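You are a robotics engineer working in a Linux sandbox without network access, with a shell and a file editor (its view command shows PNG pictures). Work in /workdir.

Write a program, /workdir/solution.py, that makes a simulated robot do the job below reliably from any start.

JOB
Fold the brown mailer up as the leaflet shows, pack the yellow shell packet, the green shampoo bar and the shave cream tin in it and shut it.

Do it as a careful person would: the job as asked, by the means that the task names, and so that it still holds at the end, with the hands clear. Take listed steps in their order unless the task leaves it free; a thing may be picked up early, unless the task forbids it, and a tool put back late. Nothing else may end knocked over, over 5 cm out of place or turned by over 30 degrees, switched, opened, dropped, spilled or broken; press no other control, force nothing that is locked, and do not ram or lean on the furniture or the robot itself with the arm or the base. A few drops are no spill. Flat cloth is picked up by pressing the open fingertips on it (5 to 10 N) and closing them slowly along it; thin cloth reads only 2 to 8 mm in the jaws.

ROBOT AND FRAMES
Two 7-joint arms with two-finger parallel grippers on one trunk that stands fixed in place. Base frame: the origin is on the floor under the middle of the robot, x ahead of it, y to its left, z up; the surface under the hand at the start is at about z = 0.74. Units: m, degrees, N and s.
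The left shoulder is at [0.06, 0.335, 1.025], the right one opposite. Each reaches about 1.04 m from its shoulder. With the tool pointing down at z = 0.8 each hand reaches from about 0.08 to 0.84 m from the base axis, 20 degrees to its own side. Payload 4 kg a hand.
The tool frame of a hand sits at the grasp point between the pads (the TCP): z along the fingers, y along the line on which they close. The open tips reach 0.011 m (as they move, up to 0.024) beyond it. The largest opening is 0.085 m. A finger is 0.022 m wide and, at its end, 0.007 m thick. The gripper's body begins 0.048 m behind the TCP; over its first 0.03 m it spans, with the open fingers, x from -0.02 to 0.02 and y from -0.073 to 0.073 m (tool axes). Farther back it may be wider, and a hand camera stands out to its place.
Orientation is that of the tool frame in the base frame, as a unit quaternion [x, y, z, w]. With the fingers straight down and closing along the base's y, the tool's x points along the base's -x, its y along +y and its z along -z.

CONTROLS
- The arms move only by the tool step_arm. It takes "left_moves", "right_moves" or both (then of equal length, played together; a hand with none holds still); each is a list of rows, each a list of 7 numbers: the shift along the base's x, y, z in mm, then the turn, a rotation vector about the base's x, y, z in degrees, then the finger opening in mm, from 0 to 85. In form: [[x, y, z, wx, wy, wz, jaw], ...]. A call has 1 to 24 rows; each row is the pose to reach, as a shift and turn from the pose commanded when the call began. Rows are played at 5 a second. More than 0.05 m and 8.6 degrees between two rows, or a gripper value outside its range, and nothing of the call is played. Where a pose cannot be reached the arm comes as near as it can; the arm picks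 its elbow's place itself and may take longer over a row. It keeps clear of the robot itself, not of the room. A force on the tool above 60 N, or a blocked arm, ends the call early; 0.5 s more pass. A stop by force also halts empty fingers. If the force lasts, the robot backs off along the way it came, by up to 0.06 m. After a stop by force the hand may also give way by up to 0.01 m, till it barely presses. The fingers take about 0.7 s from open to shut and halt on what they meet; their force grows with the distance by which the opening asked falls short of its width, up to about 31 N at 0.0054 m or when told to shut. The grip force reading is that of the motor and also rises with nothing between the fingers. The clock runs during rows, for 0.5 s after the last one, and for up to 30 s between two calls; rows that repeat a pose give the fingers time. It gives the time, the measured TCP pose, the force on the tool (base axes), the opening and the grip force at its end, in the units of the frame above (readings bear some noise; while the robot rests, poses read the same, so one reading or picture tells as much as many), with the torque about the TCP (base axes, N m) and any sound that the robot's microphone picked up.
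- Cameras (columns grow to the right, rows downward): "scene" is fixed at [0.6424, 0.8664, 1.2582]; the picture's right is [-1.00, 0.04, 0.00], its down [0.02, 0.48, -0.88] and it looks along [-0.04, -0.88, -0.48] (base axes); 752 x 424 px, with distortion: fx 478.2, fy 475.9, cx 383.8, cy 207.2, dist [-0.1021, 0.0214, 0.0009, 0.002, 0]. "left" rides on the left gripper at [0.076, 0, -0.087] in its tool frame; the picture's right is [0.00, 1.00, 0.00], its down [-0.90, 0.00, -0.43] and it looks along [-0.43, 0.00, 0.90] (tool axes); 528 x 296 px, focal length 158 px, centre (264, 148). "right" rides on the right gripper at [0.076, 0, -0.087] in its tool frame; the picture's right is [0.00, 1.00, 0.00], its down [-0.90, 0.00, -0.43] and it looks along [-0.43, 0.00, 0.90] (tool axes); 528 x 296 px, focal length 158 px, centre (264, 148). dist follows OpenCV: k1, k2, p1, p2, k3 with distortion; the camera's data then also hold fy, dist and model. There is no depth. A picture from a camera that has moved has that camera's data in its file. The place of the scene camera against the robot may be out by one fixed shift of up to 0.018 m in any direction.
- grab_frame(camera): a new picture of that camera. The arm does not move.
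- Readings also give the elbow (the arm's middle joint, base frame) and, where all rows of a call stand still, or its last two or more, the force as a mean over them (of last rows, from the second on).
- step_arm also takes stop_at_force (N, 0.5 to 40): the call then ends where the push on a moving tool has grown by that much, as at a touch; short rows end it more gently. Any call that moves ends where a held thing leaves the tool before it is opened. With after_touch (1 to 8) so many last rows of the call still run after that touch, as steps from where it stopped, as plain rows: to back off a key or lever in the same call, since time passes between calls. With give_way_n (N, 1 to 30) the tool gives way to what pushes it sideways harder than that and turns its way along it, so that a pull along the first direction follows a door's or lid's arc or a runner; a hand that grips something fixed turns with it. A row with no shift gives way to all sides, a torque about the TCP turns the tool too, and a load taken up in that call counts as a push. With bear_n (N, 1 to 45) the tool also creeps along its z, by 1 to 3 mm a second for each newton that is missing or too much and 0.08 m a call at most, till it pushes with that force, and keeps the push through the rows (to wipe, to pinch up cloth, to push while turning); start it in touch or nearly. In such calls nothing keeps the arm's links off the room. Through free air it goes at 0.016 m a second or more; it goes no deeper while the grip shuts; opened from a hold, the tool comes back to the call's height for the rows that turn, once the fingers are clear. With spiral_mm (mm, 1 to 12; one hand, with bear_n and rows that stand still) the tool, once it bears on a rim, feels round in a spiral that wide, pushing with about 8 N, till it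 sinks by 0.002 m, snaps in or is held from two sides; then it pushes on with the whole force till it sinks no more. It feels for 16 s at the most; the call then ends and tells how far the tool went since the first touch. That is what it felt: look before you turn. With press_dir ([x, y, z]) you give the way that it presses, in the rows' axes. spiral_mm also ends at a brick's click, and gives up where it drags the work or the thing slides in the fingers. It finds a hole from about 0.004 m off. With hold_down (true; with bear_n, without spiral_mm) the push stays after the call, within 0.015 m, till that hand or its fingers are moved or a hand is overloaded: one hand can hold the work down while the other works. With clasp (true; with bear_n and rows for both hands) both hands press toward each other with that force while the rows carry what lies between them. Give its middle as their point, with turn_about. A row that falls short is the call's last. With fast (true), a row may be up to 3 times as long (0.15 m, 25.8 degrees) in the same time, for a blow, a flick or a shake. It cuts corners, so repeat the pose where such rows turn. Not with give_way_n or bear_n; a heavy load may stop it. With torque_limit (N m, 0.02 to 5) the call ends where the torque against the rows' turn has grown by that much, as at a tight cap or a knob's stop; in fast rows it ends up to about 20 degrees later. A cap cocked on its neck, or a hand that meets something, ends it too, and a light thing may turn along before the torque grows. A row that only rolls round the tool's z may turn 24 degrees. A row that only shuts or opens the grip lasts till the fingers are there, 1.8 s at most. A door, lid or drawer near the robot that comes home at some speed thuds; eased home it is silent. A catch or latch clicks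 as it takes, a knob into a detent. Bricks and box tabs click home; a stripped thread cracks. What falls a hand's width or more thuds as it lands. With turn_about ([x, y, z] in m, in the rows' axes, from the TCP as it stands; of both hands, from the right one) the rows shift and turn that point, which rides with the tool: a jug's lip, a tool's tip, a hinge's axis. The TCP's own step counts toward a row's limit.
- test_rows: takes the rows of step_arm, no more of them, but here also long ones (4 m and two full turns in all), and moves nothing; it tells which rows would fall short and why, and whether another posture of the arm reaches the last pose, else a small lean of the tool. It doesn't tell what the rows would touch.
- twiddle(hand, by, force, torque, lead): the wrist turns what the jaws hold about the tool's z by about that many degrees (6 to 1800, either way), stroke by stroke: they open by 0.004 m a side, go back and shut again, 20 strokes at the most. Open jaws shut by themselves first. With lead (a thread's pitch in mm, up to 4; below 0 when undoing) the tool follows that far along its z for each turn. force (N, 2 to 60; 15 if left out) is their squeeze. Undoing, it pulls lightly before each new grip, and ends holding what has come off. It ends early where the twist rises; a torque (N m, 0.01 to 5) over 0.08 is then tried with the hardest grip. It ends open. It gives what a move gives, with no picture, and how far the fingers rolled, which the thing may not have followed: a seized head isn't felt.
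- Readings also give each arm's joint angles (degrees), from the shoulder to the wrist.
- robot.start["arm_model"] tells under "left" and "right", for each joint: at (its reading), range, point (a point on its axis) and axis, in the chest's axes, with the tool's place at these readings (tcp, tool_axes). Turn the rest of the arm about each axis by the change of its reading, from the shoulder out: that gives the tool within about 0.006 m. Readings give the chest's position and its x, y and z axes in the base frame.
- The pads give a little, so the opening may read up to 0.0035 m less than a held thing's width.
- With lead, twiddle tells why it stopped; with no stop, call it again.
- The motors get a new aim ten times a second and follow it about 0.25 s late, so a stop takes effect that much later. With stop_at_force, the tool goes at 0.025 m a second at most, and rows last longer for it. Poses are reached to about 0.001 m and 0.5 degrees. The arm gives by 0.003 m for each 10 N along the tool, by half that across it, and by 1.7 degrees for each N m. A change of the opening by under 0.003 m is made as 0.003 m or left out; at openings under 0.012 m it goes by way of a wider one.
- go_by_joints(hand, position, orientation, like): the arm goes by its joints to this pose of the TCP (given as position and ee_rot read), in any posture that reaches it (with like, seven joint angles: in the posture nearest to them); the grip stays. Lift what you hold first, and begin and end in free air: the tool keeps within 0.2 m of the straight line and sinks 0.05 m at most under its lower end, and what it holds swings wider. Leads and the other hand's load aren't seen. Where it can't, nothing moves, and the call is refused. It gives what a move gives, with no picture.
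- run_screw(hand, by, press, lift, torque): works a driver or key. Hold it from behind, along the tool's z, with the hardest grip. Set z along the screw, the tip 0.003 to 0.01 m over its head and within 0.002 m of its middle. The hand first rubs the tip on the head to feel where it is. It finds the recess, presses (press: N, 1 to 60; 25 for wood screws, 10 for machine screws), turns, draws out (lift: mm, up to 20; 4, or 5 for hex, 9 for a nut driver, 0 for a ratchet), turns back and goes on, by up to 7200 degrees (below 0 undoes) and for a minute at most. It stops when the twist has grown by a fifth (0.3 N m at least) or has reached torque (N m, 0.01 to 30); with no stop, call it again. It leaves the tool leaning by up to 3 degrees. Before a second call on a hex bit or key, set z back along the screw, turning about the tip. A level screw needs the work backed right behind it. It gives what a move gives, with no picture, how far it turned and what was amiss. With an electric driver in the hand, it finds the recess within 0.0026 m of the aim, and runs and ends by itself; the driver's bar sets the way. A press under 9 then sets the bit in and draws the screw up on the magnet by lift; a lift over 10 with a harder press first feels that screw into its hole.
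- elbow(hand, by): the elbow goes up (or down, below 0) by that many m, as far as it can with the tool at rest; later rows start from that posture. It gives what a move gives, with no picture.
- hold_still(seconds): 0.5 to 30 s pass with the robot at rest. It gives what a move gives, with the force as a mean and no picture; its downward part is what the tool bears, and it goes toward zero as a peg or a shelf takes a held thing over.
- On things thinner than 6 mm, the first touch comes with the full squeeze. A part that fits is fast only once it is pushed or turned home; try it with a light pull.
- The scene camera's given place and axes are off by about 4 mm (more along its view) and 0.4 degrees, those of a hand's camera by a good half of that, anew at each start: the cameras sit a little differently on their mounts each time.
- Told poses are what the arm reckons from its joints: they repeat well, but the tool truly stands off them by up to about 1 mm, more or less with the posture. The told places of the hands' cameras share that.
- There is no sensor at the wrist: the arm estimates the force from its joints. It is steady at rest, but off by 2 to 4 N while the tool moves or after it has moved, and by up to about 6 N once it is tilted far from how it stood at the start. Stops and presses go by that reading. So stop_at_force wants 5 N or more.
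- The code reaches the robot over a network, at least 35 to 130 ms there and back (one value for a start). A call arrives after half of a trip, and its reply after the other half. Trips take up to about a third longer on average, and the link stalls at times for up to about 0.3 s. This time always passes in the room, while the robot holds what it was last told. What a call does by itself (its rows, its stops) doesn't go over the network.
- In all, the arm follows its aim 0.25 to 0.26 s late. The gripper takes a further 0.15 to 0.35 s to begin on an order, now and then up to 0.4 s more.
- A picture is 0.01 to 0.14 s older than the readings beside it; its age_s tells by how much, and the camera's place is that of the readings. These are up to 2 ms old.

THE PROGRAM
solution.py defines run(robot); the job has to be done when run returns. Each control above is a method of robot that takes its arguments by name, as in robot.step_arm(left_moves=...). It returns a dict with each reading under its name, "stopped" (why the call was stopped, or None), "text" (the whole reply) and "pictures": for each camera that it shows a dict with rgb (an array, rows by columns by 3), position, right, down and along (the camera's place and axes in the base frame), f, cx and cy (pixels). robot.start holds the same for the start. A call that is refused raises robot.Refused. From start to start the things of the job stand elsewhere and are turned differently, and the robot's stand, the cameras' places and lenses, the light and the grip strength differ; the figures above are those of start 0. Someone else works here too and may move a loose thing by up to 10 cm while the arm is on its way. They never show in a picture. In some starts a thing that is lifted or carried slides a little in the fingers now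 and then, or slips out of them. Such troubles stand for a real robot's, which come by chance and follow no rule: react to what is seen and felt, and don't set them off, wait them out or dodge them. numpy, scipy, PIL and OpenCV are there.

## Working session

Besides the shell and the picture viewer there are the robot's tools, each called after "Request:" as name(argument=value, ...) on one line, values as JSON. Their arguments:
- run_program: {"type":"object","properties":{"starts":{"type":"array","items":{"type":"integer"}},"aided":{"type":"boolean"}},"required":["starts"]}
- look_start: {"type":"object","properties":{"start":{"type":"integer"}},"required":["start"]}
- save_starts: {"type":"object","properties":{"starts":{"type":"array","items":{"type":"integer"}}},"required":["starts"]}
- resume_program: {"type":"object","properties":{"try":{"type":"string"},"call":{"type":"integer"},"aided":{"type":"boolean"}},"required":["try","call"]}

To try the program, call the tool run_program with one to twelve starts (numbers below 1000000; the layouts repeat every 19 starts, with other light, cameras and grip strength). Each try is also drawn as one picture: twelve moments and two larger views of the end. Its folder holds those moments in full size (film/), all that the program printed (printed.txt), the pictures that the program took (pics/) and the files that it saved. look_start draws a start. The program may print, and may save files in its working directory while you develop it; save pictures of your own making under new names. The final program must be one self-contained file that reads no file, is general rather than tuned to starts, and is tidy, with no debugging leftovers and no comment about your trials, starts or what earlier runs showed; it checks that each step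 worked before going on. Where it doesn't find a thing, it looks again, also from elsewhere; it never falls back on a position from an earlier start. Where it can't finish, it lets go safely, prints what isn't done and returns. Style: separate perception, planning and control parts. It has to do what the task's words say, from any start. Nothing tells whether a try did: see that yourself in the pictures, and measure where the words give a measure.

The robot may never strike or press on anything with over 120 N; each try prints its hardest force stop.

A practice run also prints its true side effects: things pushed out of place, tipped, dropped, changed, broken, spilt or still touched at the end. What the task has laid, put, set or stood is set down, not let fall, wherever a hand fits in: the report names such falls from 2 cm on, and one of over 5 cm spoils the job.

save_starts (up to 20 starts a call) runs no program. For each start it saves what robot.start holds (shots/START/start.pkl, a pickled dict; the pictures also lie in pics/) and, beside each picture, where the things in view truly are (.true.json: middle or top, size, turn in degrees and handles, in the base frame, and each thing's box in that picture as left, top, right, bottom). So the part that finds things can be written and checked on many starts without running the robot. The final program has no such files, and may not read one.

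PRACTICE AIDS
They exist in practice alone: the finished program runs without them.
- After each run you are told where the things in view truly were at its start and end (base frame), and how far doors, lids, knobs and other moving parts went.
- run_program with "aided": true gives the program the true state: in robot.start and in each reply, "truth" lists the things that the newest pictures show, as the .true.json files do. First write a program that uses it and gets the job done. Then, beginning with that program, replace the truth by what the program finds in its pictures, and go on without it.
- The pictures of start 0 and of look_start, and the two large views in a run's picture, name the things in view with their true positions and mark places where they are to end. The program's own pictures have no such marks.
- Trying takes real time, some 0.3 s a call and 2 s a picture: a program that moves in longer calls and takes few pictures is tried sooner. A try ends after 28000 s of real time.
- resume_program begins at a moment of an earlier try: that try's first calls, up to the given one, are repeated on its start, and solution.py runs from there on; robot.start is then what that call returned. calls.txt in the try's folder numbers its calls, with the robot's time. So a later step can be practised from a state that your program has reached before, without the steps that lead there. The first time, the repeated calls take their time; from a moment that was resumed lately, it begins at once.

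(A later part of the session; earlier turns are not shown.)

```bash
cd /workdir; cat src/50_job.py
```

```text
# ======================================================================================
# The job
# ======================================================================================

BASE = Body({}, None)


def ear(sx, sy):
    return f'{SIDE[sx]} {END[sy]} ear'


class Job:
    """The leaflet's steps. One hand holds the mailer down while the other folds.

    Each step does what is left of it, so that it can be begun anew after a mishap.
    """

    def __init__(self, robot):
        self.hands = Hands(robot)
        self.cameras = {hand: Camera(robot.start['pictures'][hand]) for hand in self.hands.arms}
        self.first_views = [self.view(hand, robot.start['pictures'][hand]) for hand in self.cameras]
        self.mailer = self.board = self.table_edge = None
        self.holds = {}
        self.unsure = set()
        self.packed = []

    def steps(self):
        return [('find the mailer and the goods', self.survey),
                ('slide the mailer to where both hands reach it', self.square_up),
                ('fold the front wall up', self.fold_front),
                ('fold the back wall up', self.fold_back),
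                ('crease both walls', self.crease_walls),
                *((f'fold the {SIDE[sx]} ears in', partial(self.fold_ears, sx)) for sx in (1, -1)),
                ('set the front and back wall upright', self.square_walls),
                *((f'roll the {SIDE[sx]} wall over', partial(self.close_side, sx)) for sx in (1, -1)),
                *((f'pack the {good.name}', partial(self.pack, good)) for good in GOODS),
                ('fold the tuck flap in', self.fold_tuck),
                *((f'fold the {SIDE[sx]} wing in', partial(self.fold_wing, sx)) for sx in (-1, 1)),
                ('shut the lid', self.shut)]

    # ---- Shared moves and looks ----

    def move(self, speed=40, turn=8, **paths):
        self.hands.move(self.mailer, paths, speed, turn)

    def travel(self, **paths):
        self.hands.travel(self.mailer, paths)

    def play(self, hand, strokes):
        for poses, speed, turn in strokes:
            self.hands.move(self.mailer, {hand: poses}, speed, turn)

    def view(self, hand, picture=None):
        return View(picture or self.hands.picture(hand), self.cameras[hand], self.hands.blockers(hand))

    def views(self):
        return [self.view(hand) for hand in self.cameras]

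    def angle(self, hinge):
        return self.mailer.state[hinge]

    def expect(self, angles):
        self.mailer = self.mailer.copy(angles)

    def look(self, *doubtful, leeway=20):
        """Finds the mailer again, and the angles of the hinges in doubt wherever they stand."""
        before, fit = self.mailer, track_mailer(self.mailer, self.views(), doubtful)
        if fit.agreement < 0.35 or fit.count < 15:
            raise Failure('the mailer cannot be made out')
        self.mailer = fit.body
        ends = (-FLOOR_X * X, FLOOR_X * X)
        if np.linalg.norm(self.mailer.to_base(ends) - before.to_base(ends), axis=1).max() > leeway:
            raise Failure('the mailer has moved')

    def check(self, hinge, least):
        self.look(hinge)
        if self.angle(hinge) < least:
            raise Failure(f'the {hinge} panel springs back too far')

    def stand_by(self, sx, azimuth=90, jaw=14, distance=240):
        """Brings a hand upright beside the mailer, turning it the way round that its wrist allows."""
        hand = SIDE[sx]
        self.release(hand)
        middle = 90 + 30 * sx
        start = middle + wrap(azimuth_of(self.hands.pose(self.mailer, hand).axes[:, 0]) - middle)
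        self.travel(**{hand: [beside(sx, start, jaw, distance)]})
        if self.hands.wrist_flipped(hand):
            start = 90
            self.travel(**{hand: [shifted(self.hands.pose(self.mailer, hand), 40 * sx, -10, 130)]})
            self.hands.take_posture(self.mailer, hand, shifted(beside(sx, start, jaw, distance), 40 * sx, -10, 130))
        self.travel(**{hand: [beside(sx, angle, jaw, distance) for angle in ((start + azimuth) / 2, azimuth)]})

    def hold(self, hand, route, force=30):
        """Presses the mailer to the table under the end of a route, whose second pose is still above it."""
        self.travel(**{hand: route[:2]})
        self.look()
        self.holds[hand] = route
        if self.hands.move(self.mailer, {hand: route[1:]}, stop_at_force=15):
            raise Failure('something is in the way of the holding hand')
        self.hands.hold_down(self.mailer, hand, force)

    def release(self, hand):
        if hand in self.holds:
            self.travel(**{hand: self.holds.pop(hand)[::-1]})

    def hold_box(self, sx, route, force=30):
        """The hand of one side holds the box at the work place, and the other stands by."""
        self.centre(sx)
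        if SIDE[sx] not in self.holds:
            self.stand_by(-sx)
            self.stand_by(sx, outward(sx))
            self.hold(SIDE[sx], route, force)

    def raise_flap(self, hand, hinge, angle, plan, overlaps):
        """Pries a flat flap up, with another overlap each time it slips off."""
        self.unsure = {hinge}
        for overlap in overlaps:
            ready, strokes = plan(overlap)
            self.travel(**{hand: [shifted(ready, 0, 0, 50)]})
            self.look()
            self.travel(**{hand: [shifted(ready, 0, 0, 20), ready]})
            self.play(hand, strokes)
            self.expect({hinge: angle - 6})
            self.look(hinge)
            if self.angle(hinge) > angle - 20:
                return
            self.move(**{hand: [shifted(self.hands.pose(self.mailer, hand), 0, 0, 30)]})
        raise Failure(f'the {hinge} panel does not lift')

    def let_go(self):
        """Sets down what is carried, and draws both hands back and up."""
        carrying, self.hands.carrying = self.hands.carrying, False
        if carrying and self.hands.holds_something('right'):
            self.hands.touch_down(BASE, 'right', 150)
        self.holds = {}
        for hand in SIDE.values():
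            here = self.hands.pose(BASE, hand)
            loose = here._replace(jaw=min(self.hands.width(hand) + 10, 85))
            with suppress(OutOfReach):
                self.hands.move(BASE, {hand: [loose] * 3})
            if here.point[2] < 260:
                with suppress(OutOfReach):
                    self.hands.move(BASE, {hand: [shifted(loose, *(-70 * here.axes[:, 2]))]}, 20)
                here = self.hands.pose(BASE, hand)
                clear = shifted(here, np.clip(480 - here.point[0], -40, 40), 0, max(130 - here.point[2], 30))
                with suppress(OutOfReach):
                    self.hands.move(BASE, {hand: [clear]}, 20)

    def regroup(self):
        """After a mishap: clears the hands and takes a fresh look at the mailer."""
        self.let_go()
        if self.mailer:
            for sx, hand in SIDE.items():
                try:
                    self.stand_by(sx, jaw=85)
                except OutOfReach:
                    self.hands.take_posture(self.mailer, hand, at(240 * sx, -30, 260, down(90)))
            self.travel(**{hand: [overview(sx, self.mailer)] for sx, hand in SIDE.items()})
            self.look(*self.unsure, leeway=np.inf)

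    # ---- Getting ready ----

    def survey(self):
        for hand, pose in lookout(0).items():
            self.hands.take_posture(BASE, hand, pose)
        for attempt in range(3):
            self.hands.travel(BASE, {hand: [pose] for hand, pose in lookout(attempt).items()})
            views = self.views()
            blank = find_blank(views)
            views += self.first_views
            if blank:
                blank = refine(blank, views, PLACE, self.cameras.values()).body
                self.board, self.table_edge = find_board(views), find_table_edge(views)
                if self.board:
                    self.mailer = blank
                    return
        raise Failure('the mailer or the goods are not in sight')

    def off_place(self):
        """The work place, if the mailer is too far from it."""
        goal = work_place(self.mailer, self.board, self.table_edge)
        x, y, yaw = vec(*(self.angle(name) for name in PLACE)) - goal
        return goal if abs(x) > 13 or not -9 < y < 16 or abs(wrap(yaw)) > 4 else None

    def square_up(self):
        """Slides the blank into place; views of it from all round show how each camera sits on its hand."""
        self.slide_blank()
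        views = []
        for azimuth, x in ((180, 150), (0, 240)):
            self.travel(left=[at(-190, 20, 130, down(90), 85), at(-x, 20, 110, down(azimuth), 85)],
                        right=[at(190, 0, 130, down(90), 85), at(x, 0, 110, down(180 - azimuth), 85)])
            self.look()
            views += self.views()
        self.mailer = refine(self.mailer, views, PLACE, self.cameras.values()).body

    def slide_blank(self):
        """Drags the blank to the work place under the fingertips of both hands."""
        def over(z):
            return {hand: [Pose(BASE.to_own(self.mailer.to_base(spot + Z * z)), down(0), 0)]
                    for hand, spot in grips.items()}
        for _ in range(7):
            goal = self.off_place()
            if goal is None:
                return
            places, grips = slide_stretch(self.mailer, goal, self.board, self.table_edge)
            if not grips:
                break
            for hand in grips:
                self.release(hand)
            self.hands.travel(BASE, over(120))
            self.look()
            self.hands.travel(BASE, over(8))
            self.drag(grips, places)
            self.hands.travel(BASE, over(140))
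            self.look(leeway=np.inf)
        raise Failure('the mailer does not slide into place')

    def centre(self, sx):
        """Drags the box to the work place by its floor, if need be. With goods in it, it is pushed by its rim."""
        for _ in range(3):
            goal = self.off_place()
            if goal is None:
                return
            place = self.mailer.copy(zip(PLACE, goal))
            aside = self.mailer.to_own(place.origin)[0]
            if self.packed:
                sx = -1 if aside > 0 else 1
            hand = SIDE[sx]
            self.stand_by(-sx, distance=240 + max(0, -sx * aside))
            if hand not in self.holds:
                self.stand_by(sx, outward(sx))
                self.hold(hand, (rim_hold if self.packed else floor_hold)(sx), 10)
            self.drag([hand], [place])
            self.release(hand)
            self.look(leeway=np.inf)

    def drag(self, hands, places):
        """The fingertips press lightly on the mailer and take it along, a little farther for the arms' give."""
        self.hands.move(BASE, {hand: [self.hands.pose(BASE, hand)] * 5 for hand in hands}, bear_n=10)
        paths = {}
        for hand in hands:
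            spot, here = self.hands.pose(self.mailer, hand).point, self.hands.pose(BASE, hand)
            points = [BASE.to_own(place.to_base(spot)) for place in places]
            points += [points[-1] + 5 * unit(points[-1] - here.point)] * 2
            paths[hand] = [here._replace(point=point) for point in points]
        self.hands.move(BASE, paths, 10, bear_n=10, press_dir=[0, 0, -1])
        self.mailer = places[-1]

    # ---- Front and back wall ----

    def fold_front(self):
        self.slide_blank()
        holder = at(5, 25, 12, down(90, 20, 90), 85)
        self.travel(left=[shifted(holder, -60, 20, 110)], right=[at(170, -130, 110, down(90), 30)])
        self.hold('left', [shifted(holder, 0, 20, 100), shifted(holder, 0, 10, 40), holder])
        if self.angle('front') < 30:
            self.raise_flap('right', 'front', 65, raise_front, (7, 9, 5.5, 8))
        else:
            ready = push_front(self.angle('front') - 12)
            self.travel(right=[shifted(ready, 0, -25, 60), shifted(ready, 0, -25, 0)])
        self.move(right=[push_front(angle) for angle in (75, 90, 105, 120, 135)])
        self.move(right=[push_front(angle) for angle in (140, 145, 150, 154, 158)])
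        self.hands.wait(4)
        self.travel(right=[push_front(angle) for angle in (140, 120, 100, 75)] + [at(60, -110, 100, before_front(0))])
        self.expect({'front': 86, ear(-1, -1): -20, ear(1, -1): -20})
        self.check('front', 60)

    def fold_back(self):
        """Lifts the back wall by the tuck flap's edge, which leaves the lid's own creases unbent."""
        self.release('left')
        self.slide_blank()
        if self.angle('back') > 30:
            return
        on_floor = at(0, 0, 12, down(90, 20, 270), 85)
        self.travel(left=[at(-110, 230, 90, down(0), 16)], right=[at(60, -110, 110, on_floor.axes, 85)])
        self.hold('right', [shifted(on_floor, 20, -40, 98), shifted(on_floor, 0, -32, 78), on_floor], 35)
        self.raise_flap('left', 'back', 50, raise_back, (4.5, 6, 3.5, 7))
        self.move(turn=5, left=[carry_back(angle) for angle in (65, 80, 88)])
        self.travel(left=[carry_back(angle) for angle in (75, 60, 42)])
        self.expect({'back': 40, 'lid': 2})
        self.check('back', 30)

    def crease_walls(self):
        self.release('right')
        self.unsure = {'back', 'front'}
        on_flap = at(200, 0, 12, down(0, 20, 0), 85)
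        self.hold('right', [shifted(on_flap, 20, -30, 110), shifted(on_flap, 0, -15, 60), on_flap])
        start = self.angle('back')
        if np.linalg.norm(self.hands.tip(self.mailer, 'left') - carry_back(start).point) > 50:
            self.travel(left=[shifted(carry_back(start), -30, 0, 0), shifted(carry_back(start - 6), -30, 0, 0),
                              carry_back(start - 6)])
        self.move(left=[carry_back(angle) for angle in (55, 70, 85, 100, 118) if angle > start]
                  + [push_end(1, 120, -55, 200), push_end(1, 120)])
        self.crease(1)
        behind, before = push_end(1, 0).axes, push_end(-1, 0).axes
        self.move(left=[push_end(1, 60, -30), at(-30, 120, 55, behind), at(-200, 120, 60, behind),
                        at(-205, 0, 90, before), at(-60, -95, 95, before)]
                  + [push_end(-1, angle, radius=62) for angle in (66, 85, 100, 112)])
        self.crease(-1)
        self.travel(left=[at(-30, -85, 100, before), at(-190, -60, 100, before)])
        self.expect({'front': 98, 'back': 98, 'lid': -6, **{ear(sx, sy): -44 for sx in SIDE for sy in END}})
        self.stand_by(-1)
        self.look('front', 'back')
        if min(self.angle('front'), self.angle('back')) < 75:
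            raise Failure('the front or back wall does not stay up')
        self.stand_by(-1, 180)
        self.hold('left', floor_hold(-1))
        self.expect({wall: min(self.angle(wall), 90) for wall in END.values()})
        self.stand_by(1)

    def crease(self, sy):
        """Presses a wall far over, so that it springs back no farther than upright."""
        self.move(left=[push_end(sy, angle) for angle in (120, 128, 135, 140, 146)])
        for _ in range(3):
            self.hands.bear(self.mailer, 'left', 28, 18, (0, -0.36 * sy, -0.93))
        self.move(left=[push_end(sy, angle) for angle in (150, 135, 120, 100, 80)])

    # ---- Ears and side walls ----

    def fold_ears(self, sx):
        """The holding hand also keeps the walls from leaning in, where the ears would dig into the card."""
        hand, ears = SIDE[sx], {ear(sx, sy): sy for sy in (1, -1)}
        self.hold_box(-sx, floor_hold(-sx))
        self.unsure = set(ears)
        self.travel(**{hand: ear_lookout(sx)})
        self.look(*ears)
        for _ in range(3):
            for name, sy in ears.items():
                if self.angle(name) < 60:
                    way_in, stroke, way_out = fold_ear(sx, sy, self.angle(name))
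                    self.travel(**{hand: way_in})
                    self.move(**{hand: stroke})
                    self.hands.wait(3)
                    self.move(**{hand: way_out})
                    self.expect({name: 86, END[sy]: 86})
            self.travel(**{hand: ear_lookout(sx)[-1:]})
            self.look(*ears)
            if min(map(self.angle, ears)) >= 60:
                return
        raise Failure(f'the {hand} ears do not stay in')

    def square_walls(self):
        """Walls that lean out would hold their ears too high for the side walls to roll over them."""
        self.hold_box(1, floor_hold(1))
        self.unsure = set()
        approach = ear_lookout(-1)
        near = np.linalg.norm(self.hands.tip(self.mailer, 'left') - approach[-1].point) < 30
        self.travel(left=approach[2 * near:] + nudge_end(1) + nudge_end(-1) + approach[::-1])
        self.expect(dict.fromkeys(END.values(), 89))

    def close_side(self, sx):
        hand = SIDE[sx]
        wall, strip, inner = (f'{hand} {name}' for name in ('wall', 'strip', 'inner wall'))
        self.hold_box(-sx, floor_hold(-sx))
        self.unsure = {wall}
        clicks = self.hands.clicks
        if self.angle(inner) < 30:
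            self.raise_side(sx)
            self.play(hand, roll_over(sx))
        else:
            way_in, stroke = retake_roll(sx, self.angle(wall))
            self.travel(**{hand: way_in})
            self.play(hand, [stroke])
        self.expect({wall: 48, strip: 43, inner: 62})
        self.play(hand, [roll_down(sx)] + lock_tabs(sx))
        self.travel(**{hand: over_strip(sx)})
        for force in (22, 32):
            self.hands.bear(self.mailer, hand, force, 14)
            if self.hands.clicks > clicks:
                self.expect({wall: 90, strip: 92, inner: 87, ear(sx, -1): 90, ear(sx, 1): 90, 'front': 88, 'back': 88})
                break
        self.travel(**{hand: [at(93 * sx, -10, 90, astride(sx)), at(115 * sx, -25, 100, astride(sx, 15))]})
        self.stand_by(sx)
        self.look(wall)
        if self.angle(wall) < 85 or self.angle(strip) < 70:
            raise Failure(f'the tabs of the {hand} wall do not click in')

    def raise_side(self, sx):
        hand, wall = SIDE[sx], f'{SIDE[sx]} wall'
        if self.angle(wall) < 15:
            self.raise_flap(hand, wall, 55, partial(raise_side, sx), (6, 8, 4.5, 7))
        else:
            ready = push_side(sx, self.angle(wall) - 5, 130)
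            self.travel(**{hand: [shifted(ready, 45 * sx, 0, 30), shifted(ready, 45 * sx, 0, 0), ready]})
        steps = ((55, 120), (65, 100), (75, 70), (85, 60), (92, 60))
        self.move(**{hand: [push_side(sx, *step) for step in steps]})
        self.hands.wait(2)

    # ---- Packing ----

    def pile(self):
        return CARD + sum(good.height for good in self.packed)

    def ready_to_pack(self):
        self.stand_by(-1, jaw=85)
        self.stand_by(1, 180, 85)

    def pack(self, good):
        self.unsure = set()
        self.centre(1)
        self.ready_to_pack()
        body = self.locate(good)
        if body:
            self.stow(good, self.pick(good, body))
        else:
            self.travel(right=over_box(85))
        self.settle(good)
        self.packed.append(good)

    def find_lying(self, good, near, radius):
        """A good outside the mailer, on the board or on the table."""
        views = [self.view('right')]
        body = find_good(good, views, TABLE + BOARD.thickness, near, radius)
        if body and (np.abs(self.board.to_own(body.origin)[:2]) > BOARD.outline.max(0)).any():
            body = find_good(good, views, TABLE, body.origin, 25)
        return body if body and self.mailer.to_own(body.origin)[0] > 125 else None

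    def locate(self, good):
        """Looks for a good round the board, from two sides, then on the way to the mailer and beside it.

        One that is too near the mailer to be gripped is drawn away from it.
        """
        board, near = self.mailer.to_own(self.board.origin) * (1, 1, 0), vec(160, -30, 0)
        for spot, azimuth in [(board, 180), (board, 110), ((board + near) / 2, 180)] + [(near, 180)] * 3:
            self.travel(right=[Pose(spot + (30, 0, 170), down(azimuth), 85)])
            body = self.find_lying(good, self.mailer.to_base(spot), 230)
            if body and self.mailer.to_own(body.origin)[0] > 170:
                return body
            if spot is near:
                top = find_beside(good, self.view('right'), self.mailer)
                if top is None:
                    break
                self.shove('right', reach_beside(top), (205 - top[0], -30 - top[1], 0))
        return None

    def shove(self, hand, route, shift):
        """Presses lightly on the good under the end of a route, draws it along and goes back."""
        self.travel(**{hand: route})
        if self.hands.touch_down(self.mailer, hand, route[-1].point[2] - 8):
            self.hands.bear(self.mailer, hand, 8, 4)
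            moved = shifted(self.hands.pose(self.mailer, hand), *shift)
            self.hands.move(self.mailer, {hand: [moved] * 3}, 5, bear_n=8, press_dir=[0, 0, -1])
        above = shifted(self.hands.pose(self.mailer, hand), 0, 0, 30)
        self.travel(**{hand: [above] + route[-2::-1]})

    def pick(self, good, body):
        """Comes down over a good, following it if it is moved meanwhile, and grips it gently."""
        def over(z, jaw=85):
            return grasp(good, body, self.mailer, azimuth, z, jaw)
        azimuth, moved = azimuth_of(self.hands.pose(self.mailer, 'right').axes[:, 0]) % 360, True
        for _ in range(6):
            if moved:
                last, azimuth = azimuth, grasp_azimuth(good, body, self.mailer, azimuth)
                self.travel(right=[over(100)._replace(axes=down((last + azimuth) / 2)), over(100)])
            else:
                self.travel(right=[over(40)])
            before, body = body, self.find_lying(good, body.origin, 130)
            if body is None:
                raise Failure(f'the {good.name} has gone from its place')
            close, moved = not moved, np.linalg.norm(body.origin - before.origin) > 12
            if close and not moved:
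                break
        else:
            raise Failure(f'the {good.name} does not lie still')
        wide = good.width + 14
        self.travel(right=[over(28, wide)])
        self.hands.move(self.mailer, {'right': [over(0, wide)]}, 4, stop_at_force=8)
        height = self.hands.tip(self.mailer, 'right')[2] - over(0, wide).point[2]
        if height > 8:
            raise Failure(f'a finger has no room beside the {good.name}')
        height = height + 1 if height > 2 else 0
        self.move(right=[over(height, good.width + 6)] + [over(height, good.grip)] * 4)
        self.hands.carrying = True
        self.move(15, right=[over(35, good.grip)])
        return body

    def slide_in_fingers(self, good, body):
        """How far the good now sits toward the camera from the middle of the pads."""
        if not self.hands.holds_something('right'):
            raise Failure(f'the {good.name} is not in the fingers')
        ahead = self.hands.aim['right'].axes[:, 0]
        x, y, z = BASE.to_base(self.hands.tip(BASE, 'right'))
        held = good_body(good, z - GRIP_HEIGHT, x=x, y=y, yaw=azimuth_of(ahead), level=body.state['level'])
        seen = fit_good(held, [self.view('right')], (12, 7, 4, 2), z=3)
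        return (seen.origin - held.origin) @ ahead if seen else 0.0

    def stow(self, good, body):
        """Sets the good down in the middle of the mailer, on those that are in it."""
        tight, wide = good.grip, good.width + 10
        outside = carry_low(self.hands.pose(self.mailer, 'right'))
        self.move(30, right=outside)
        self.look()
        self.move(30, right=over_box(tight))
        for _ in range(3):
            self.look(leeway=60)
            route = lower_in(self.pile(), self.slide_in_fingers(good, body), tight)
            self.travel(right=route[:1])
            if not self.hands.move(self.mailer, {'right': route[1:-1]}, 5, stop_at_force=8):
                self.hands.move(self.mailer, {'right': route[-1:]}, 3, stop_at_force=6)
            if self.hands.tip(self.mailer, 'right')[2] < RIM - good.height:
                break
            self.travel(right=[route[0], over_box(tight)[-1]])
        else:
            self.move(30, right=over_box(tight)[::-1] + outside[::-1])
            raise Failure(f'the {good.name} does not go into the mailer')
        self.hands.carrying = False
        here = self.hands.pose(self.mailer, 'right')
        loose = here._replace(jaw=wide)
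        way_out = [here._replace(jaw=good.width + 4), loose, loose, shifted(loose, 0, -2, 20), over_box(wide)[-1]]
        self.hands.travel(self.mailer, {'right': way_out + over_box(85)[-1:] * 2}, 25)

    def settle(self, good):
        """From above the mailer, checks that a good is in it. One that has landed askew is drawn inward."""
        for tries_left in (2, 1, 0):
            top = find_inside(good, self.view('right'), self.mailer, self.pile())
            self.travel(right=over_box(85)[::-1])
            if top is None:
                raise Failure(f'the {good.name} is not to be seen in the mailer')
            shift = inward_shift(good, top, not self.packed)
            if shift is None or not tries_left:
                return
            sx = 1 if top[0] > -10 else -1
            self.stand_by(sx, outward(sx))
            self.stand_by(-sx, outward(-sx))
            self.hold(SIDE[-sx], rim_hold(-sx), 25)
            self.shove(SIDE[sx], reach_inside(sx, top), shift)
            self.ready_to_pack()
            self.travel(right=over_box(85))

    # ---- The lid ----

    def fold_tuck(self):
        self.unsure = {'lid', 'tuck'}
        self.hold_box(1, rim_hold(1), 25)
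        start = self.angle('tuck')
        self.travel(left=[at(-220, 30, 200, down(180, 50, 180), 40), grip_tuck(self.angle('lid'), start, 170, 40)])
        self.look()
        grip = partial(grip_tuck, self.angle('lid'))
        self.travel(left=[grip(start, 100, 40)])
        self.move(left=[grip(start, 56, jaw) for jaw in (40, 20, 0, 0, 0, 0)])
        self.move(turn=6, left=[grip(angle, 56, 0) for angle in np.linspace(start, 120, 9)])
        self.hands.wait(2)
        self.move(left=[grip(angle, 56, 0) for angle in (120, 103, 87, 70)]
                  + [grip(70, reach, 35) for reach in (56, 56, 56, 56, 100, 170)])
        self.expect({'tuck': 67})
        self.check('tuck', 45)

    def fold_wing(self, sx):
        hand, wing = SIDE[sx], f'{SIDE[sx]} wing'
        self.unsure = {'lid', wing}
        self.hold_box(-sx, rim_hold(-sx), 25)
        self.travel(**{hand: [shifted(fold_wing(sx, self.angle('lid'))[0], 60 * sx, 0, 15)]})
        self.look()
        ready, strokes, way_out = fold_wing(sx, self.angle('lid'))
        self.travel(**{hand: [ready]})
        self.play(hand, strokes)
        self.hands.wait(4)
        self.play(hand, way_out)
        self.expect({wing: 98})
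        self.check(wing, 80)

    def shut(self):
        self.unsure = {'lid', 'tuck'}
        if self.angle('lid') < 70:
            self.hold_box(-1, rim_hold(-1), 25)
            ready = shut_lid(self.angle('lid'), self.angle('tuck'))[0]
            self.travel(right=[at(220, 20, 200, down(150, 15, 0), 62), shifted(ready, 100, 0, 15)])
            self.look()
            ready, strokes = shut_lid(self.angle('lid'), self.angle('tuck'))
            self.travel(right=[shifted(ready, 0, 0, 15), ready])
            self.play('right', strokes)
        else:
            self.travel(right=[at(120, -45, 150, down(150), 14), at(20, -45, 110, down(150), 14)])
            self.hands.touch_down(self.mailer, 'right', 40)
        self.hands.bear(self.mailer, 'right', 15, 12)
        self.move(8, right=[shifted(self.hands.pose(self.mailer, 'right'), 0, 0, 40)])
        self.travel(right=[at(150, -70, 150, down(150), 85)])
        self.stand_by(-1, jaw=85)
        self.expect({'lid': 90, 'tuck': 88})
        self.check('lid', 82)


def attempt(job, name, step, refusal):
    """Does a step; after a mishap, looks afresh and takes it up again. Tells whether it got done."""
    for repeat in range(4):
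        try:
            if repeat:
                job.regroup()
            step()
            return True
        except (Failure, refusal) as error:
            print(f'Trying to {name}: {error}.')
    return False


def run(robot):
    job = Job(robot)
    todo = job.steps()
    while todo and attempt(job, *todo[0], robot.Refused):
        todo.pop(0)
    if not todo:
        print('The mailer is folded, packed and shut.')
        return
    print('Not done: ' + '; '.join(name for name, _ in todo) + '.')
    try:
        job.let_go()
    except (Failure, robot.Refused) as error:
        print(f'The hands could not be drawn clear: {error}.')
```

```bash
cd /workdir; cat src/20_perception.py
```

```text
# ======================================================================================
# Perception
# ======================================================================================

BALL = np.array([rot(Z, turn) @ rot(Y, tilt) @ X for turn in range(0, 360, 30) for tilt in range(-75, 90, 30)])
MOUNT = tuple(f'mount {axis}' for axis in ('x', 'y', 'z', 'rx', 'ry', 'rz'))


def ramp(value, low, high):
    return np.clip((value - low) / (high - low), 0, 1)


class Camera:
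    """What is learnt about one camera: its colour cast and how far it sits off its told place."""

    def __init__(self, picture):
        rgb = picture['rgb'].reshape(-1, 3).astype(float)
        rgb = rgb[(rgb.min(1) > 90) & (rgb.max(1) < 245)]
        chroma = np.log(rgb[:, :2] / rgb[:, 1:])
        grey = np.median(chroma[np.abs(chroma).sum(1) < 0.3], axis=0)
        for radius in (0.08, 0.05, 0.03):
            grey = np.median(chroma[np.linalg.norm(chroma - grey, axis=1) < radius], axis=0)
        self.gain = np.exp([-grey[0], 0, grey[1]]).astype(np.float32)
        self.state = dict.fromkeys(MOUNT, 0.0)


class View:
    """One picture: its projection, and maps of how far each pixel has each colour of interest."""

    NEAR = 15.0

    def __init__(self, picture, camera, blockers=()):
        self.camera = camera
        self.position = 1000 * np.asarray(picture['position'])
        self.told_axes = np.column_stack([picture[k] for k in ('right', 'down', 'along')])
        self.focal = picture['f']
        self.centre = vec(picture['cx'], picture['cy']) - 0.5
        self.height, self.width = picture['rgb'].shape[:2]
        self.remount()
        rgb = cv2.GaussianBlur(picture['rgb'].astype(np.float32), (0, 0), 0.6) * camera.gain + 6
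        red, green, blue = rgb.transpose(2, 0, 1)
        warm, yellow = np.log(red / green), np.log(green / blue)
        tan = yellow + 0.5 * warm
        plain = (np.abs(warm) < 0.07) & (np.abs(yellow) < 0.1)
        grey = np.percentile(green[plain], 75) if plain.any() else 160.0
        dark = (green < 0.47 * max(grey, 140)) & (cv2.blur(tan, (3, 3)) < 0.13)
        self.known = ~self.robot_mask(dark, blockers)
        self.light = green / grey
        neutral = ramp(np.hypot(warm, yellow), 0.2, 0.1)
        self.shade = {
            'card': np.minimum(tan, 0.45) / 0.3 * ramp(warm, 0.0, 0.05),
            'yellow': ramp(yellow - warm, 0.08, 0.5) * ramp(warm, -0.06, 0.0),
            'green': ramp(-warm, 0.0, 0.2) * ramp(yellow, 0.04, 0.14),
            'white': cv2.morphologyEx(ramp(self.light, 0.7, 1.5) * neutral, cv2.MORPH_CLOSE, np.ones((5, 5))),
            'grey': ramp(self.light, 0.3, 0.6) * neutral,
            'board': ramp(self.light, 0.85, 0.6) * ramp(warm, 0.03, 0.1)}
        self._votes = {}

    def robot_mask(self, dark, blockers):
        """Where the robot hides the scene: the balls given, and what is dark and joins them or the gripper."""
        blocked = np.zeros(dark.shape, np.uint8)
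        for centre, radius in blockers:
            ball = self.to_camera(centre) + radius * BALL
            pixels = self.to_pixels(ball[ball[:, 2] > self.NEAR])
            if len(pixels) > 2:
                cv2.fillConvexPoly(blocked, cv2.convexHull(np.round(pixels).astype(np.int32)), 1)
        labels = cv2.connectedComponents(blocked | dark)[1]
        robot = np.isin(labels, np.union1d(labels[-1], labels[blocked > 0])) & (labels > 0)
        return cv2.dilate(robot.astype(np.uint8), np.ones((3, 3), np.uint8)) > 0

    def remount(self):
        mount = vec(*self.camera.state.values())
        self.origin = self.position + self.told_axes @ mount[:3]
        self.axes = self.told_axes @ turned(mount[3:])

    def to_camera(self, points):
        return (np.asarray(points, float) - self.origin) @ self.axes

    def to_pixels(self, points):
        return points[..., :2] / np.maximum(points[..., 2:], 1.0) * self.focal + self.centre

    def project(self, points):
        return self.to_pixels(self.to_camera(points))

    def read(self, image, pixels):
        """Values of an image at pixels (rows of points), 0 outside it."""
        return cv2.remap(image.astype(np.float32), pixels.astype(np.float32), None, cv2.INTER_LINEAR)

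    def in_front(self, polygon):
        """The part of a polygon in camera coordinates that lies before the lens."""
        kept = []
        for a, b in zip(polygon, np.roll(polygon, -1, 0)):
            if a[2] >= self.NEAR:
                kept.append(a)
            if (a[2] >= self.NEAR) != (b[2] >= self.NEAR):
                kept.append(a + (b - a) * (self.NEAR - a[2]) / (b[2] - a[2]))
        return np.array(kept).reshape(-1, 3)

    def silhouette(self, body, scale):
        """The body's mask in this picture, enlarged by scale."""
        mask = np.zeros((int(self.height * scale), int(self.width * scale)), np.uint8)
        for corners in body.corners():
            points = self.to_camera(corners)
            count = len(points) // 2
            faces = [points[:count], points[count:]]
            if scale > 1 or len(body.slabs) == 1:
                faces += [points[[i, (i + 1) % count, count + (i + 1) % count, count + i]] for i in range(count)]
            for face in faces:
                if face[:, 2].min() < self.NEAR:
                    face = self.in_front(face)
                if len(face):
                    pixels = (self.to_pixels(face) + 0.5) * scale - 0.5
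                    cv2.fillPoly(mask, [np.round(pixels * 8).astype(np.int32)], 1, shift=3)
        return mask

    def votes(self, colour, scale):
        """Per pixel: 1 for that colour, -1 for any other, 0 where the robot hides the scene."""
        if (colour, scale) not in self._votes:
            votes = (2 * ramp(self.shade[colour], 0.45, 0.75) - 1) * self.known
            size = (int(self.width * scale), int(self.height * scale))
            self._votes[colour, scale] = cv2.resize(votes.astype(np.float32), size, interpolation=cv2.INTER_AREA)
        return self._votes[colour, scale]


def coverage(body, views, scale=0.5):
    """Pixels of the body's colour inside its silhouettes, less those of other colours."""
    return sum(float(view.votes(body.colour, scale)[view.silhouette(body, scale) > 0].sum())
               for view in views) / scale ** 2


def climb(body, views, steps, rounds=4, scale=0.25):
    """Pattern search for the best coverage over the named parts of the state."""
    best = coverage(body, views, scale)
    for level in range(rounds):
        improved = True
        while improved:
            improved = False
            for name, step in steps.items():
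                for sign in (1, -1):
                    trial = body.copy({name: body.state[name] + sign * step / 2 ** level})
                    score = coverage(trial, views, scale)
                    if score > best + 1:
                        body, best, improved = trial, score, True
    return best, body


def scan(body, views, name, angles, expected):
    """The angle of one hinge that explains the pictures best; the expected one where they do not tell."""
    return max([expected, *angles], key=lambda angle: coverage(body.copy({name: angle}), views)
               - 4 * min(abs(angle - expected), 30))


class Outline:
    """Points of a body that lie on its silhouette in one view, matched to the picture's edges."""

    def __init__(self, body, view, search):
        self.view = view
        slabs = body.slabs.values()
        self.slab = np.concatenate([[i] * len(slab.samples) for i, slab in enumerate(slabs)])
        self.local = np.vstack([slab.samples for slab in slabs])
        along, outward = (np.vstack([getattr(slab, k) for slab in slabs]) for k in ('along', 'outward'))
        points = self.placed(body)
        pixels = view.project(points)
        tangent = view.project(self.placed(body, along)) - pixels
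        length = np.linalg.norm(tangent, axis=1, keepdims=True)
        normal = tangent[:, ::-1] * (1, -1) / np.maximum(length, 1e-6)
        normal *= np.sign(((view.project(self.placed(body, outward)) - pixels) * normal).sum(1, keepdims=True))
        keep = (view.to_camera(points)[:, 2] > 2 * view.NEAR) & (length[:, 0] > 0.15)

        def across(offsets):
            return pixels[:, None] + normal[:, None] * np.asarray(offsets, float)[:, None]
        filled = view.read(view.silhouette(body, 3), (across([-3, -1.5, 0.6, 2, 4]) + 0.5) * 3 - 0.5)
        keep &= (filled[:, :2].min(1) > 0.9) & (filled[:, 2:].max(1) < 0.3)
        keep &= view.read(view.known, across([-3, -1, 1, 3])).min(1) > 0.99

        offsets = np.arange(-search - 2, search + 2.25, 0.5)
        profile = view.read(view.shade[body.colour], across(offsets)) / body.state['level']
        profile[view.read(view.known, across(offsets)) < 0.99] = np.nan
        windows = np.lib.stride_tricks.sliding_window_view(profile, 9, axis=1)
        inside, outside = windows[..., :4].mean(2), windows[..., 5:].mean(2)
        drop = np.nan_to_num((inside - outside) * (inside > 0.55))
        best = np.clip((drop * (1 - 0.3 * np.abs(offsets[4:-4]) / search)).argmax(1), 1, drop.shape[1] - 2)
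        before, peak, after = (drop[np.arange(len(best)), best + i] for i in (-1, 0, 1))
        shift = np.clip(0.5 * (before - after) / np.minimum(before - 2 * peak + after, -1e-6), -1, 1)
        self.slab, self.local, self.normal = self.slab[keep], self.local[keep], normal[keep]
        self.found = (peak > 0.22)[keep]
        self.target = (pixels + normal * (offsets[best + 4] + 0.5 * shift)[:, None])[keep]

    def placed(self, body, shift=0.0):
        frames = list(body.frames().values())[1:]
        axes, origins = (np.array([frame[i] for frame in frames])[self.slab] for i in (0, 1))
        return np.einsum('nij,nj->ni', axes, self.local + shift) + origins

    def misfit(self, body):
        self.view.remount()
        return ((self.view.project(self.placed(body)) - self.target) * self.normal).sum(1)


Fit = namedtuple('Fit', 'body agreement count')


def refine(body, views, spreads, cameras=(), searches=(7, 5, 3, 2)):
    """Fits the named parts of the body's state, and the cameras' mounts, to the silhouette edges.

    spreads says how far each part may be off. The result tells what share of the expected edge
    points the pictures confirm, and how many these are.
    """
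    body = body.copy()
    free = [(body.state, name, spread, body.state[name]) for name, spread in spreads.items()]
    for camera in cameras:
        free += [(camera.state, name, spread, 0.0) for name, spread in zip(MOUNT, (2.5, 2.5, 3, 0.3, 0.3, 0.3))]
    stiffness = np.diag([entry[2] ** -2.0 for entry in free])
    for search in searches:
        outlines = [Outline(body, view, search) for view in views]
        found = np.concatenate([outline.found for outline in outlines])

        def misfit():
            return np.concatenate([outline.misfit(body) for outline in outlines])
        error, slopes = misfit(), []
        for state, name, _, _ in free:
            state[name] += 0.05
            slopes.append((misfit() - error) / 0.05)
            state[name] -= 0.05
        slopes = np.array(slopes).T
        drift = vec(*(state[name] - prior for state, name, _, prior in free))
        step = np.zeros(len(free))
        for width in search * vec(1, 0.6, 0.4, 0.3, 0.25):
            weight = found / (1 + ((error + slopes @ step) / width) ** 2) ** 2 / 1.5
            information = slopes.T @ (slopes * weight[:, None]) + stiffness
            step = -np.linalg.solve(information, slopes.T @ (weight * error) + stiffness @ drift)
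        for (state, name, _, _), change in zip(free, step):
            state[name] += change
        error = misfit()
    confirmed = int((found & (np.abs(error) < 1.3)).sum())
    return Fit(body, confirmed / max(len(found), 1), confirmed)


class Plan:
    """The pictures laid out on a level plane, as seen from above."""

    CELL = 3.0
    LOW, HIGH = vec(100, -650), vec(950, 700)

    def __init__(self, views, height):
        xs, ys = (np.arange(low, high, self.CELL) for low, high in zip(self.LOW, self.HIGH))
        self.points = np.stack([*np.meshgrid(xs, ys, indexing='ij'), np.full((len(xs), len(ys)), height)], -1)
        self.seen = []
        for view in views:
            local = view.to_camera(self.points)
            pixels = view.to_pixels(local)
            weight = view.read(view.known, pixels) * (local[..., 2] > view.NEAR)
            self.seen.append((view, pixels, weight * (300 / np.linalg.norm(local, axis=-1)) ** 4))

    def mean(self, image_of):
        """The mean of a map over the views that show each cell, the nearest counting most."""
        total = sum(weight for _, _, weight in self.seen)
        return sum(weight * view.read(image_of(view), pixels)
                   for view, pixels, weight in self.seen) / np.maximum(total, 1e-6)

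    def place(self, index):
        return self.LOW + self.CELL * np.asarray(index, float)

    def distance(self, point):
        return np.linalg.norm(self.points[..., :2] - point[:2], axis=-1)

    def match(self, image, body, yaws, allowed=True):
        """The flat body where the image is brightest in it and darkest around it, and that contrast."""
        outlines = [slab.outline for slab in body.slabs.values()]
        half = int(np.linalg.norm(np.vstack(outlines), axis=1).max() / self.CELL) + 6
        padded = np.pad(image.astype(np.float32), half)
        best = (-np.inf,)
        for yaw in yaws:
            stamp = np.zeros((2 * half + 1,) * 2, np.float32)
            for outline in outlines:
                cells = (outline @ rot(Z, yaw)[:2, :2].T / self.CELL + half)[:, ::-1]
                cv2.fillPoly(stamp, [np.round(cells).astype(np.int32)], 1.0)
            ring = cv2.dilate(stamp, np.ones((9, 9), np.uint8)) - cv2.dilate(stamp, np.ones((3, 3), np.uint8))
            score = cv2.matchTemplate(padded, stamp / stamp.sum() - ring / ring.sum(), cv2.TM_CCORR) * allowed
            index = np.unravel_index(score.argmax(), score.shape)
            best = max(best, (float(score[index]), *self.place(index), yaw))
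        return best[0], body.copy(zip(PLACE, best[1:]))


PLACE = {'x': 15, 'y': 15, 'yaw': 8}


def find_blank(views):
    plan = Plan(views, TABLE + CARD)
    card = plan.mean(lambda view: view.votes('card', 1)) / 2
    contrast, blank = plan.match(card, Body(mailer_panels(), 'card'), range(-180, 180, 4))
    fit = refine(blank, views, PLACE)
    return fit.body if contrast > 0.35 and fit.agreement > 0.4 else None


def hinge_range(name):
    ranges = {'ear': (-60, 110), 'lid': (-12, 90), 'wall': (0, 90)}
    low, high = ranges.get(name.split()[-1], (0, 120))
    return np.arange(low, high + 1, 6.0)


def search_mailer(mailer, views):
    """The mailer, in its known shape, where it covers the most card within a hand's length."""
    offsets = np.arange(-120, 121, 30)
    moved = [mailer.copy({'x': mailer.state['x'] + x, 'y': mailer.state['y'] + y}) for x in offsets for y in offsets]
    moved.sort(key=lambda body: -coverage(body, views, 0.25))
    return max((climb(body, views, {'x': 16, 'y': 16, 'yaw': 12}) for body in moved[:3]), key=lambda best: best[0])[1]


def track_mailer(mailer, views, doubtful):
    """Fits the mailer anew. The doubtful hinges may stand far from where they are believed to."""
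    def fitted(body):
        for name in doubtful:
            body = body.copy({name: scan(body, views, name, hinge_range(name), body.state[name])})
        free = {name: 5 for name in body.slabs if body.state[name] or name in doubtful}
        return refine(body, views, {**PLACE, **free})
    fit = fitted(mailer)
    if fit.agreement < 0.6:
        elsewhere = fitted(search_mailer(mailer, views))
        if elsewhere.agreement > fit.agreement + 0.1 and elsewhere.count > fit.count:
            return elsewhere
    return fit


def find_table_edge(views):
    """The x at which the dark floor gives way to the table top."""
    plan = Plan(views, TABLE)
    light = plan.mean(lambda view: np.minimum(view.light, 1.0))
    card = plan.mean(lambda view: view.votes('card', 1)) > 0
    step = (light[4:] - light[:-4]) * (light[:-4] > 0.05) * ~card[4:]
    ahead = plan.points[2:-2, 0, 0]
    return ahead[np.argmax(np.clip(step, 0, 0.3)[:, np.abs(plan.points[0, :, 1]) < 400].sum(1) * (ahead < 480))]


def good_body(good, floor, **state):
    """What shows of a good in its own colour: all of it, or the label on a tin's lid and more or less of its rim."""
    shown = 0.5 if good.round else good.height
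    return Body({'good': Slab(good.outline, shown)}, good.colour, z=floor + good.height - shown, **state)


def fit_good(body, views, searches, **spreads):
    """Fits a good's place and the other parts named to its edges; None if the pictures do not bear it out."""
    fit = refine(body, views, {'x': 10, 'y': 10, 'yaw': 10, **spreads}, searches=searches)
    return fit.body if fit.agreement > 0.5 and fit.count >= 10 else None


def find_good(good, views, floor, near=None, radius=0.0):
    """A good that lies flat at the height floor, and within radius of near if that is given."""
    plan = Plan(views, floor + good.height)
    image = plan.mean(lambda view: view.shade[good.colour])
    yaws = [0] if good.round else range(-90, 90, 6)
    contrast, body = plan.match(image, good_body(good, floor), yaws, near is None or plan.distance(near) < radius)
    body.state['level'] = min(1.2 * image[plan.distance(body.origin) < 18].mean(), 1.0)
    return fit_good(body, views, (5, 3, 2), size=0.04) if contrast > 0.22 else None


def find_patch(view, colour, mailer, height, region):
    """The middle, in the mailer's frame, of the largest patch of a colour at a height within a region of that frame.

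    Unlike a fit of its outline, this also finds a good that leans on something or is partly hidden.
    """
    plan = Plan([view], TABLE + height)
    points = mailer.to_own(plan.points)
    within = ((points[..., :2] > region[0]) & (points[..., :2] < region[1])).all(-1)
    shown = plan.mean(lambda view: view.shade[colour]) > 0.5
    labels = cv2.connectedComponents((shown & within).astype(np.uint8))[1]
    sizes = np.bincount(labels.ravel(), minlength=2)[1:] * plan.CELL ** 2
    return points[labels == sizes.argmax() + 1].mean(0) if sizes.max() > 400 else None


def find_inside(good, view, mailer, pile):
    """The top of a good in the mailer, on the pile or beside it. In the shade there, a white label looks grey."""
    colour, corner = 'grey' if good.colour == 'white' else good.colour, vec(FLOOR_X - 12, FLOOR_Y - 3)
    top = find_patch(view, colour, mailer, pile + good.height, (-corner, corner))
    if top is not None and abs(top[0]) > 40:
        return find_patch(view, colour, mailer, CARD + good.height, (-corner, corner))
    return top


def find_beside(good, view, mailer):
    """The top of a good that lies or leans against the right side wall."""
    return find_patch(view, good.colour, mailer, good.height, (vec(FLOOR_X + 5, -100), vec(190, 60)))


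def find_board(views):
    """The dark board under the coloured goods, which count as part of it."""
    floor = TABLE + BOARD.thickness
    lying = [body for body in (find_good(good, views, floor) for good in GOODS[:2]) if body]
    if not lying:
        return None
    plan = Plan(views, floor)
    image = plan.mean(lambda view: np.max([view.shade[colour] for colour in ('board', 'yellow', 'green')], 0))
    contrast, board = plan.match(image, Body({'board': BOARD}, 'board'), range(-90, 90, 3),
                                 plan.distance(lying[-1].origin) < 120)
    return board if contrast > 0.3 else None
```

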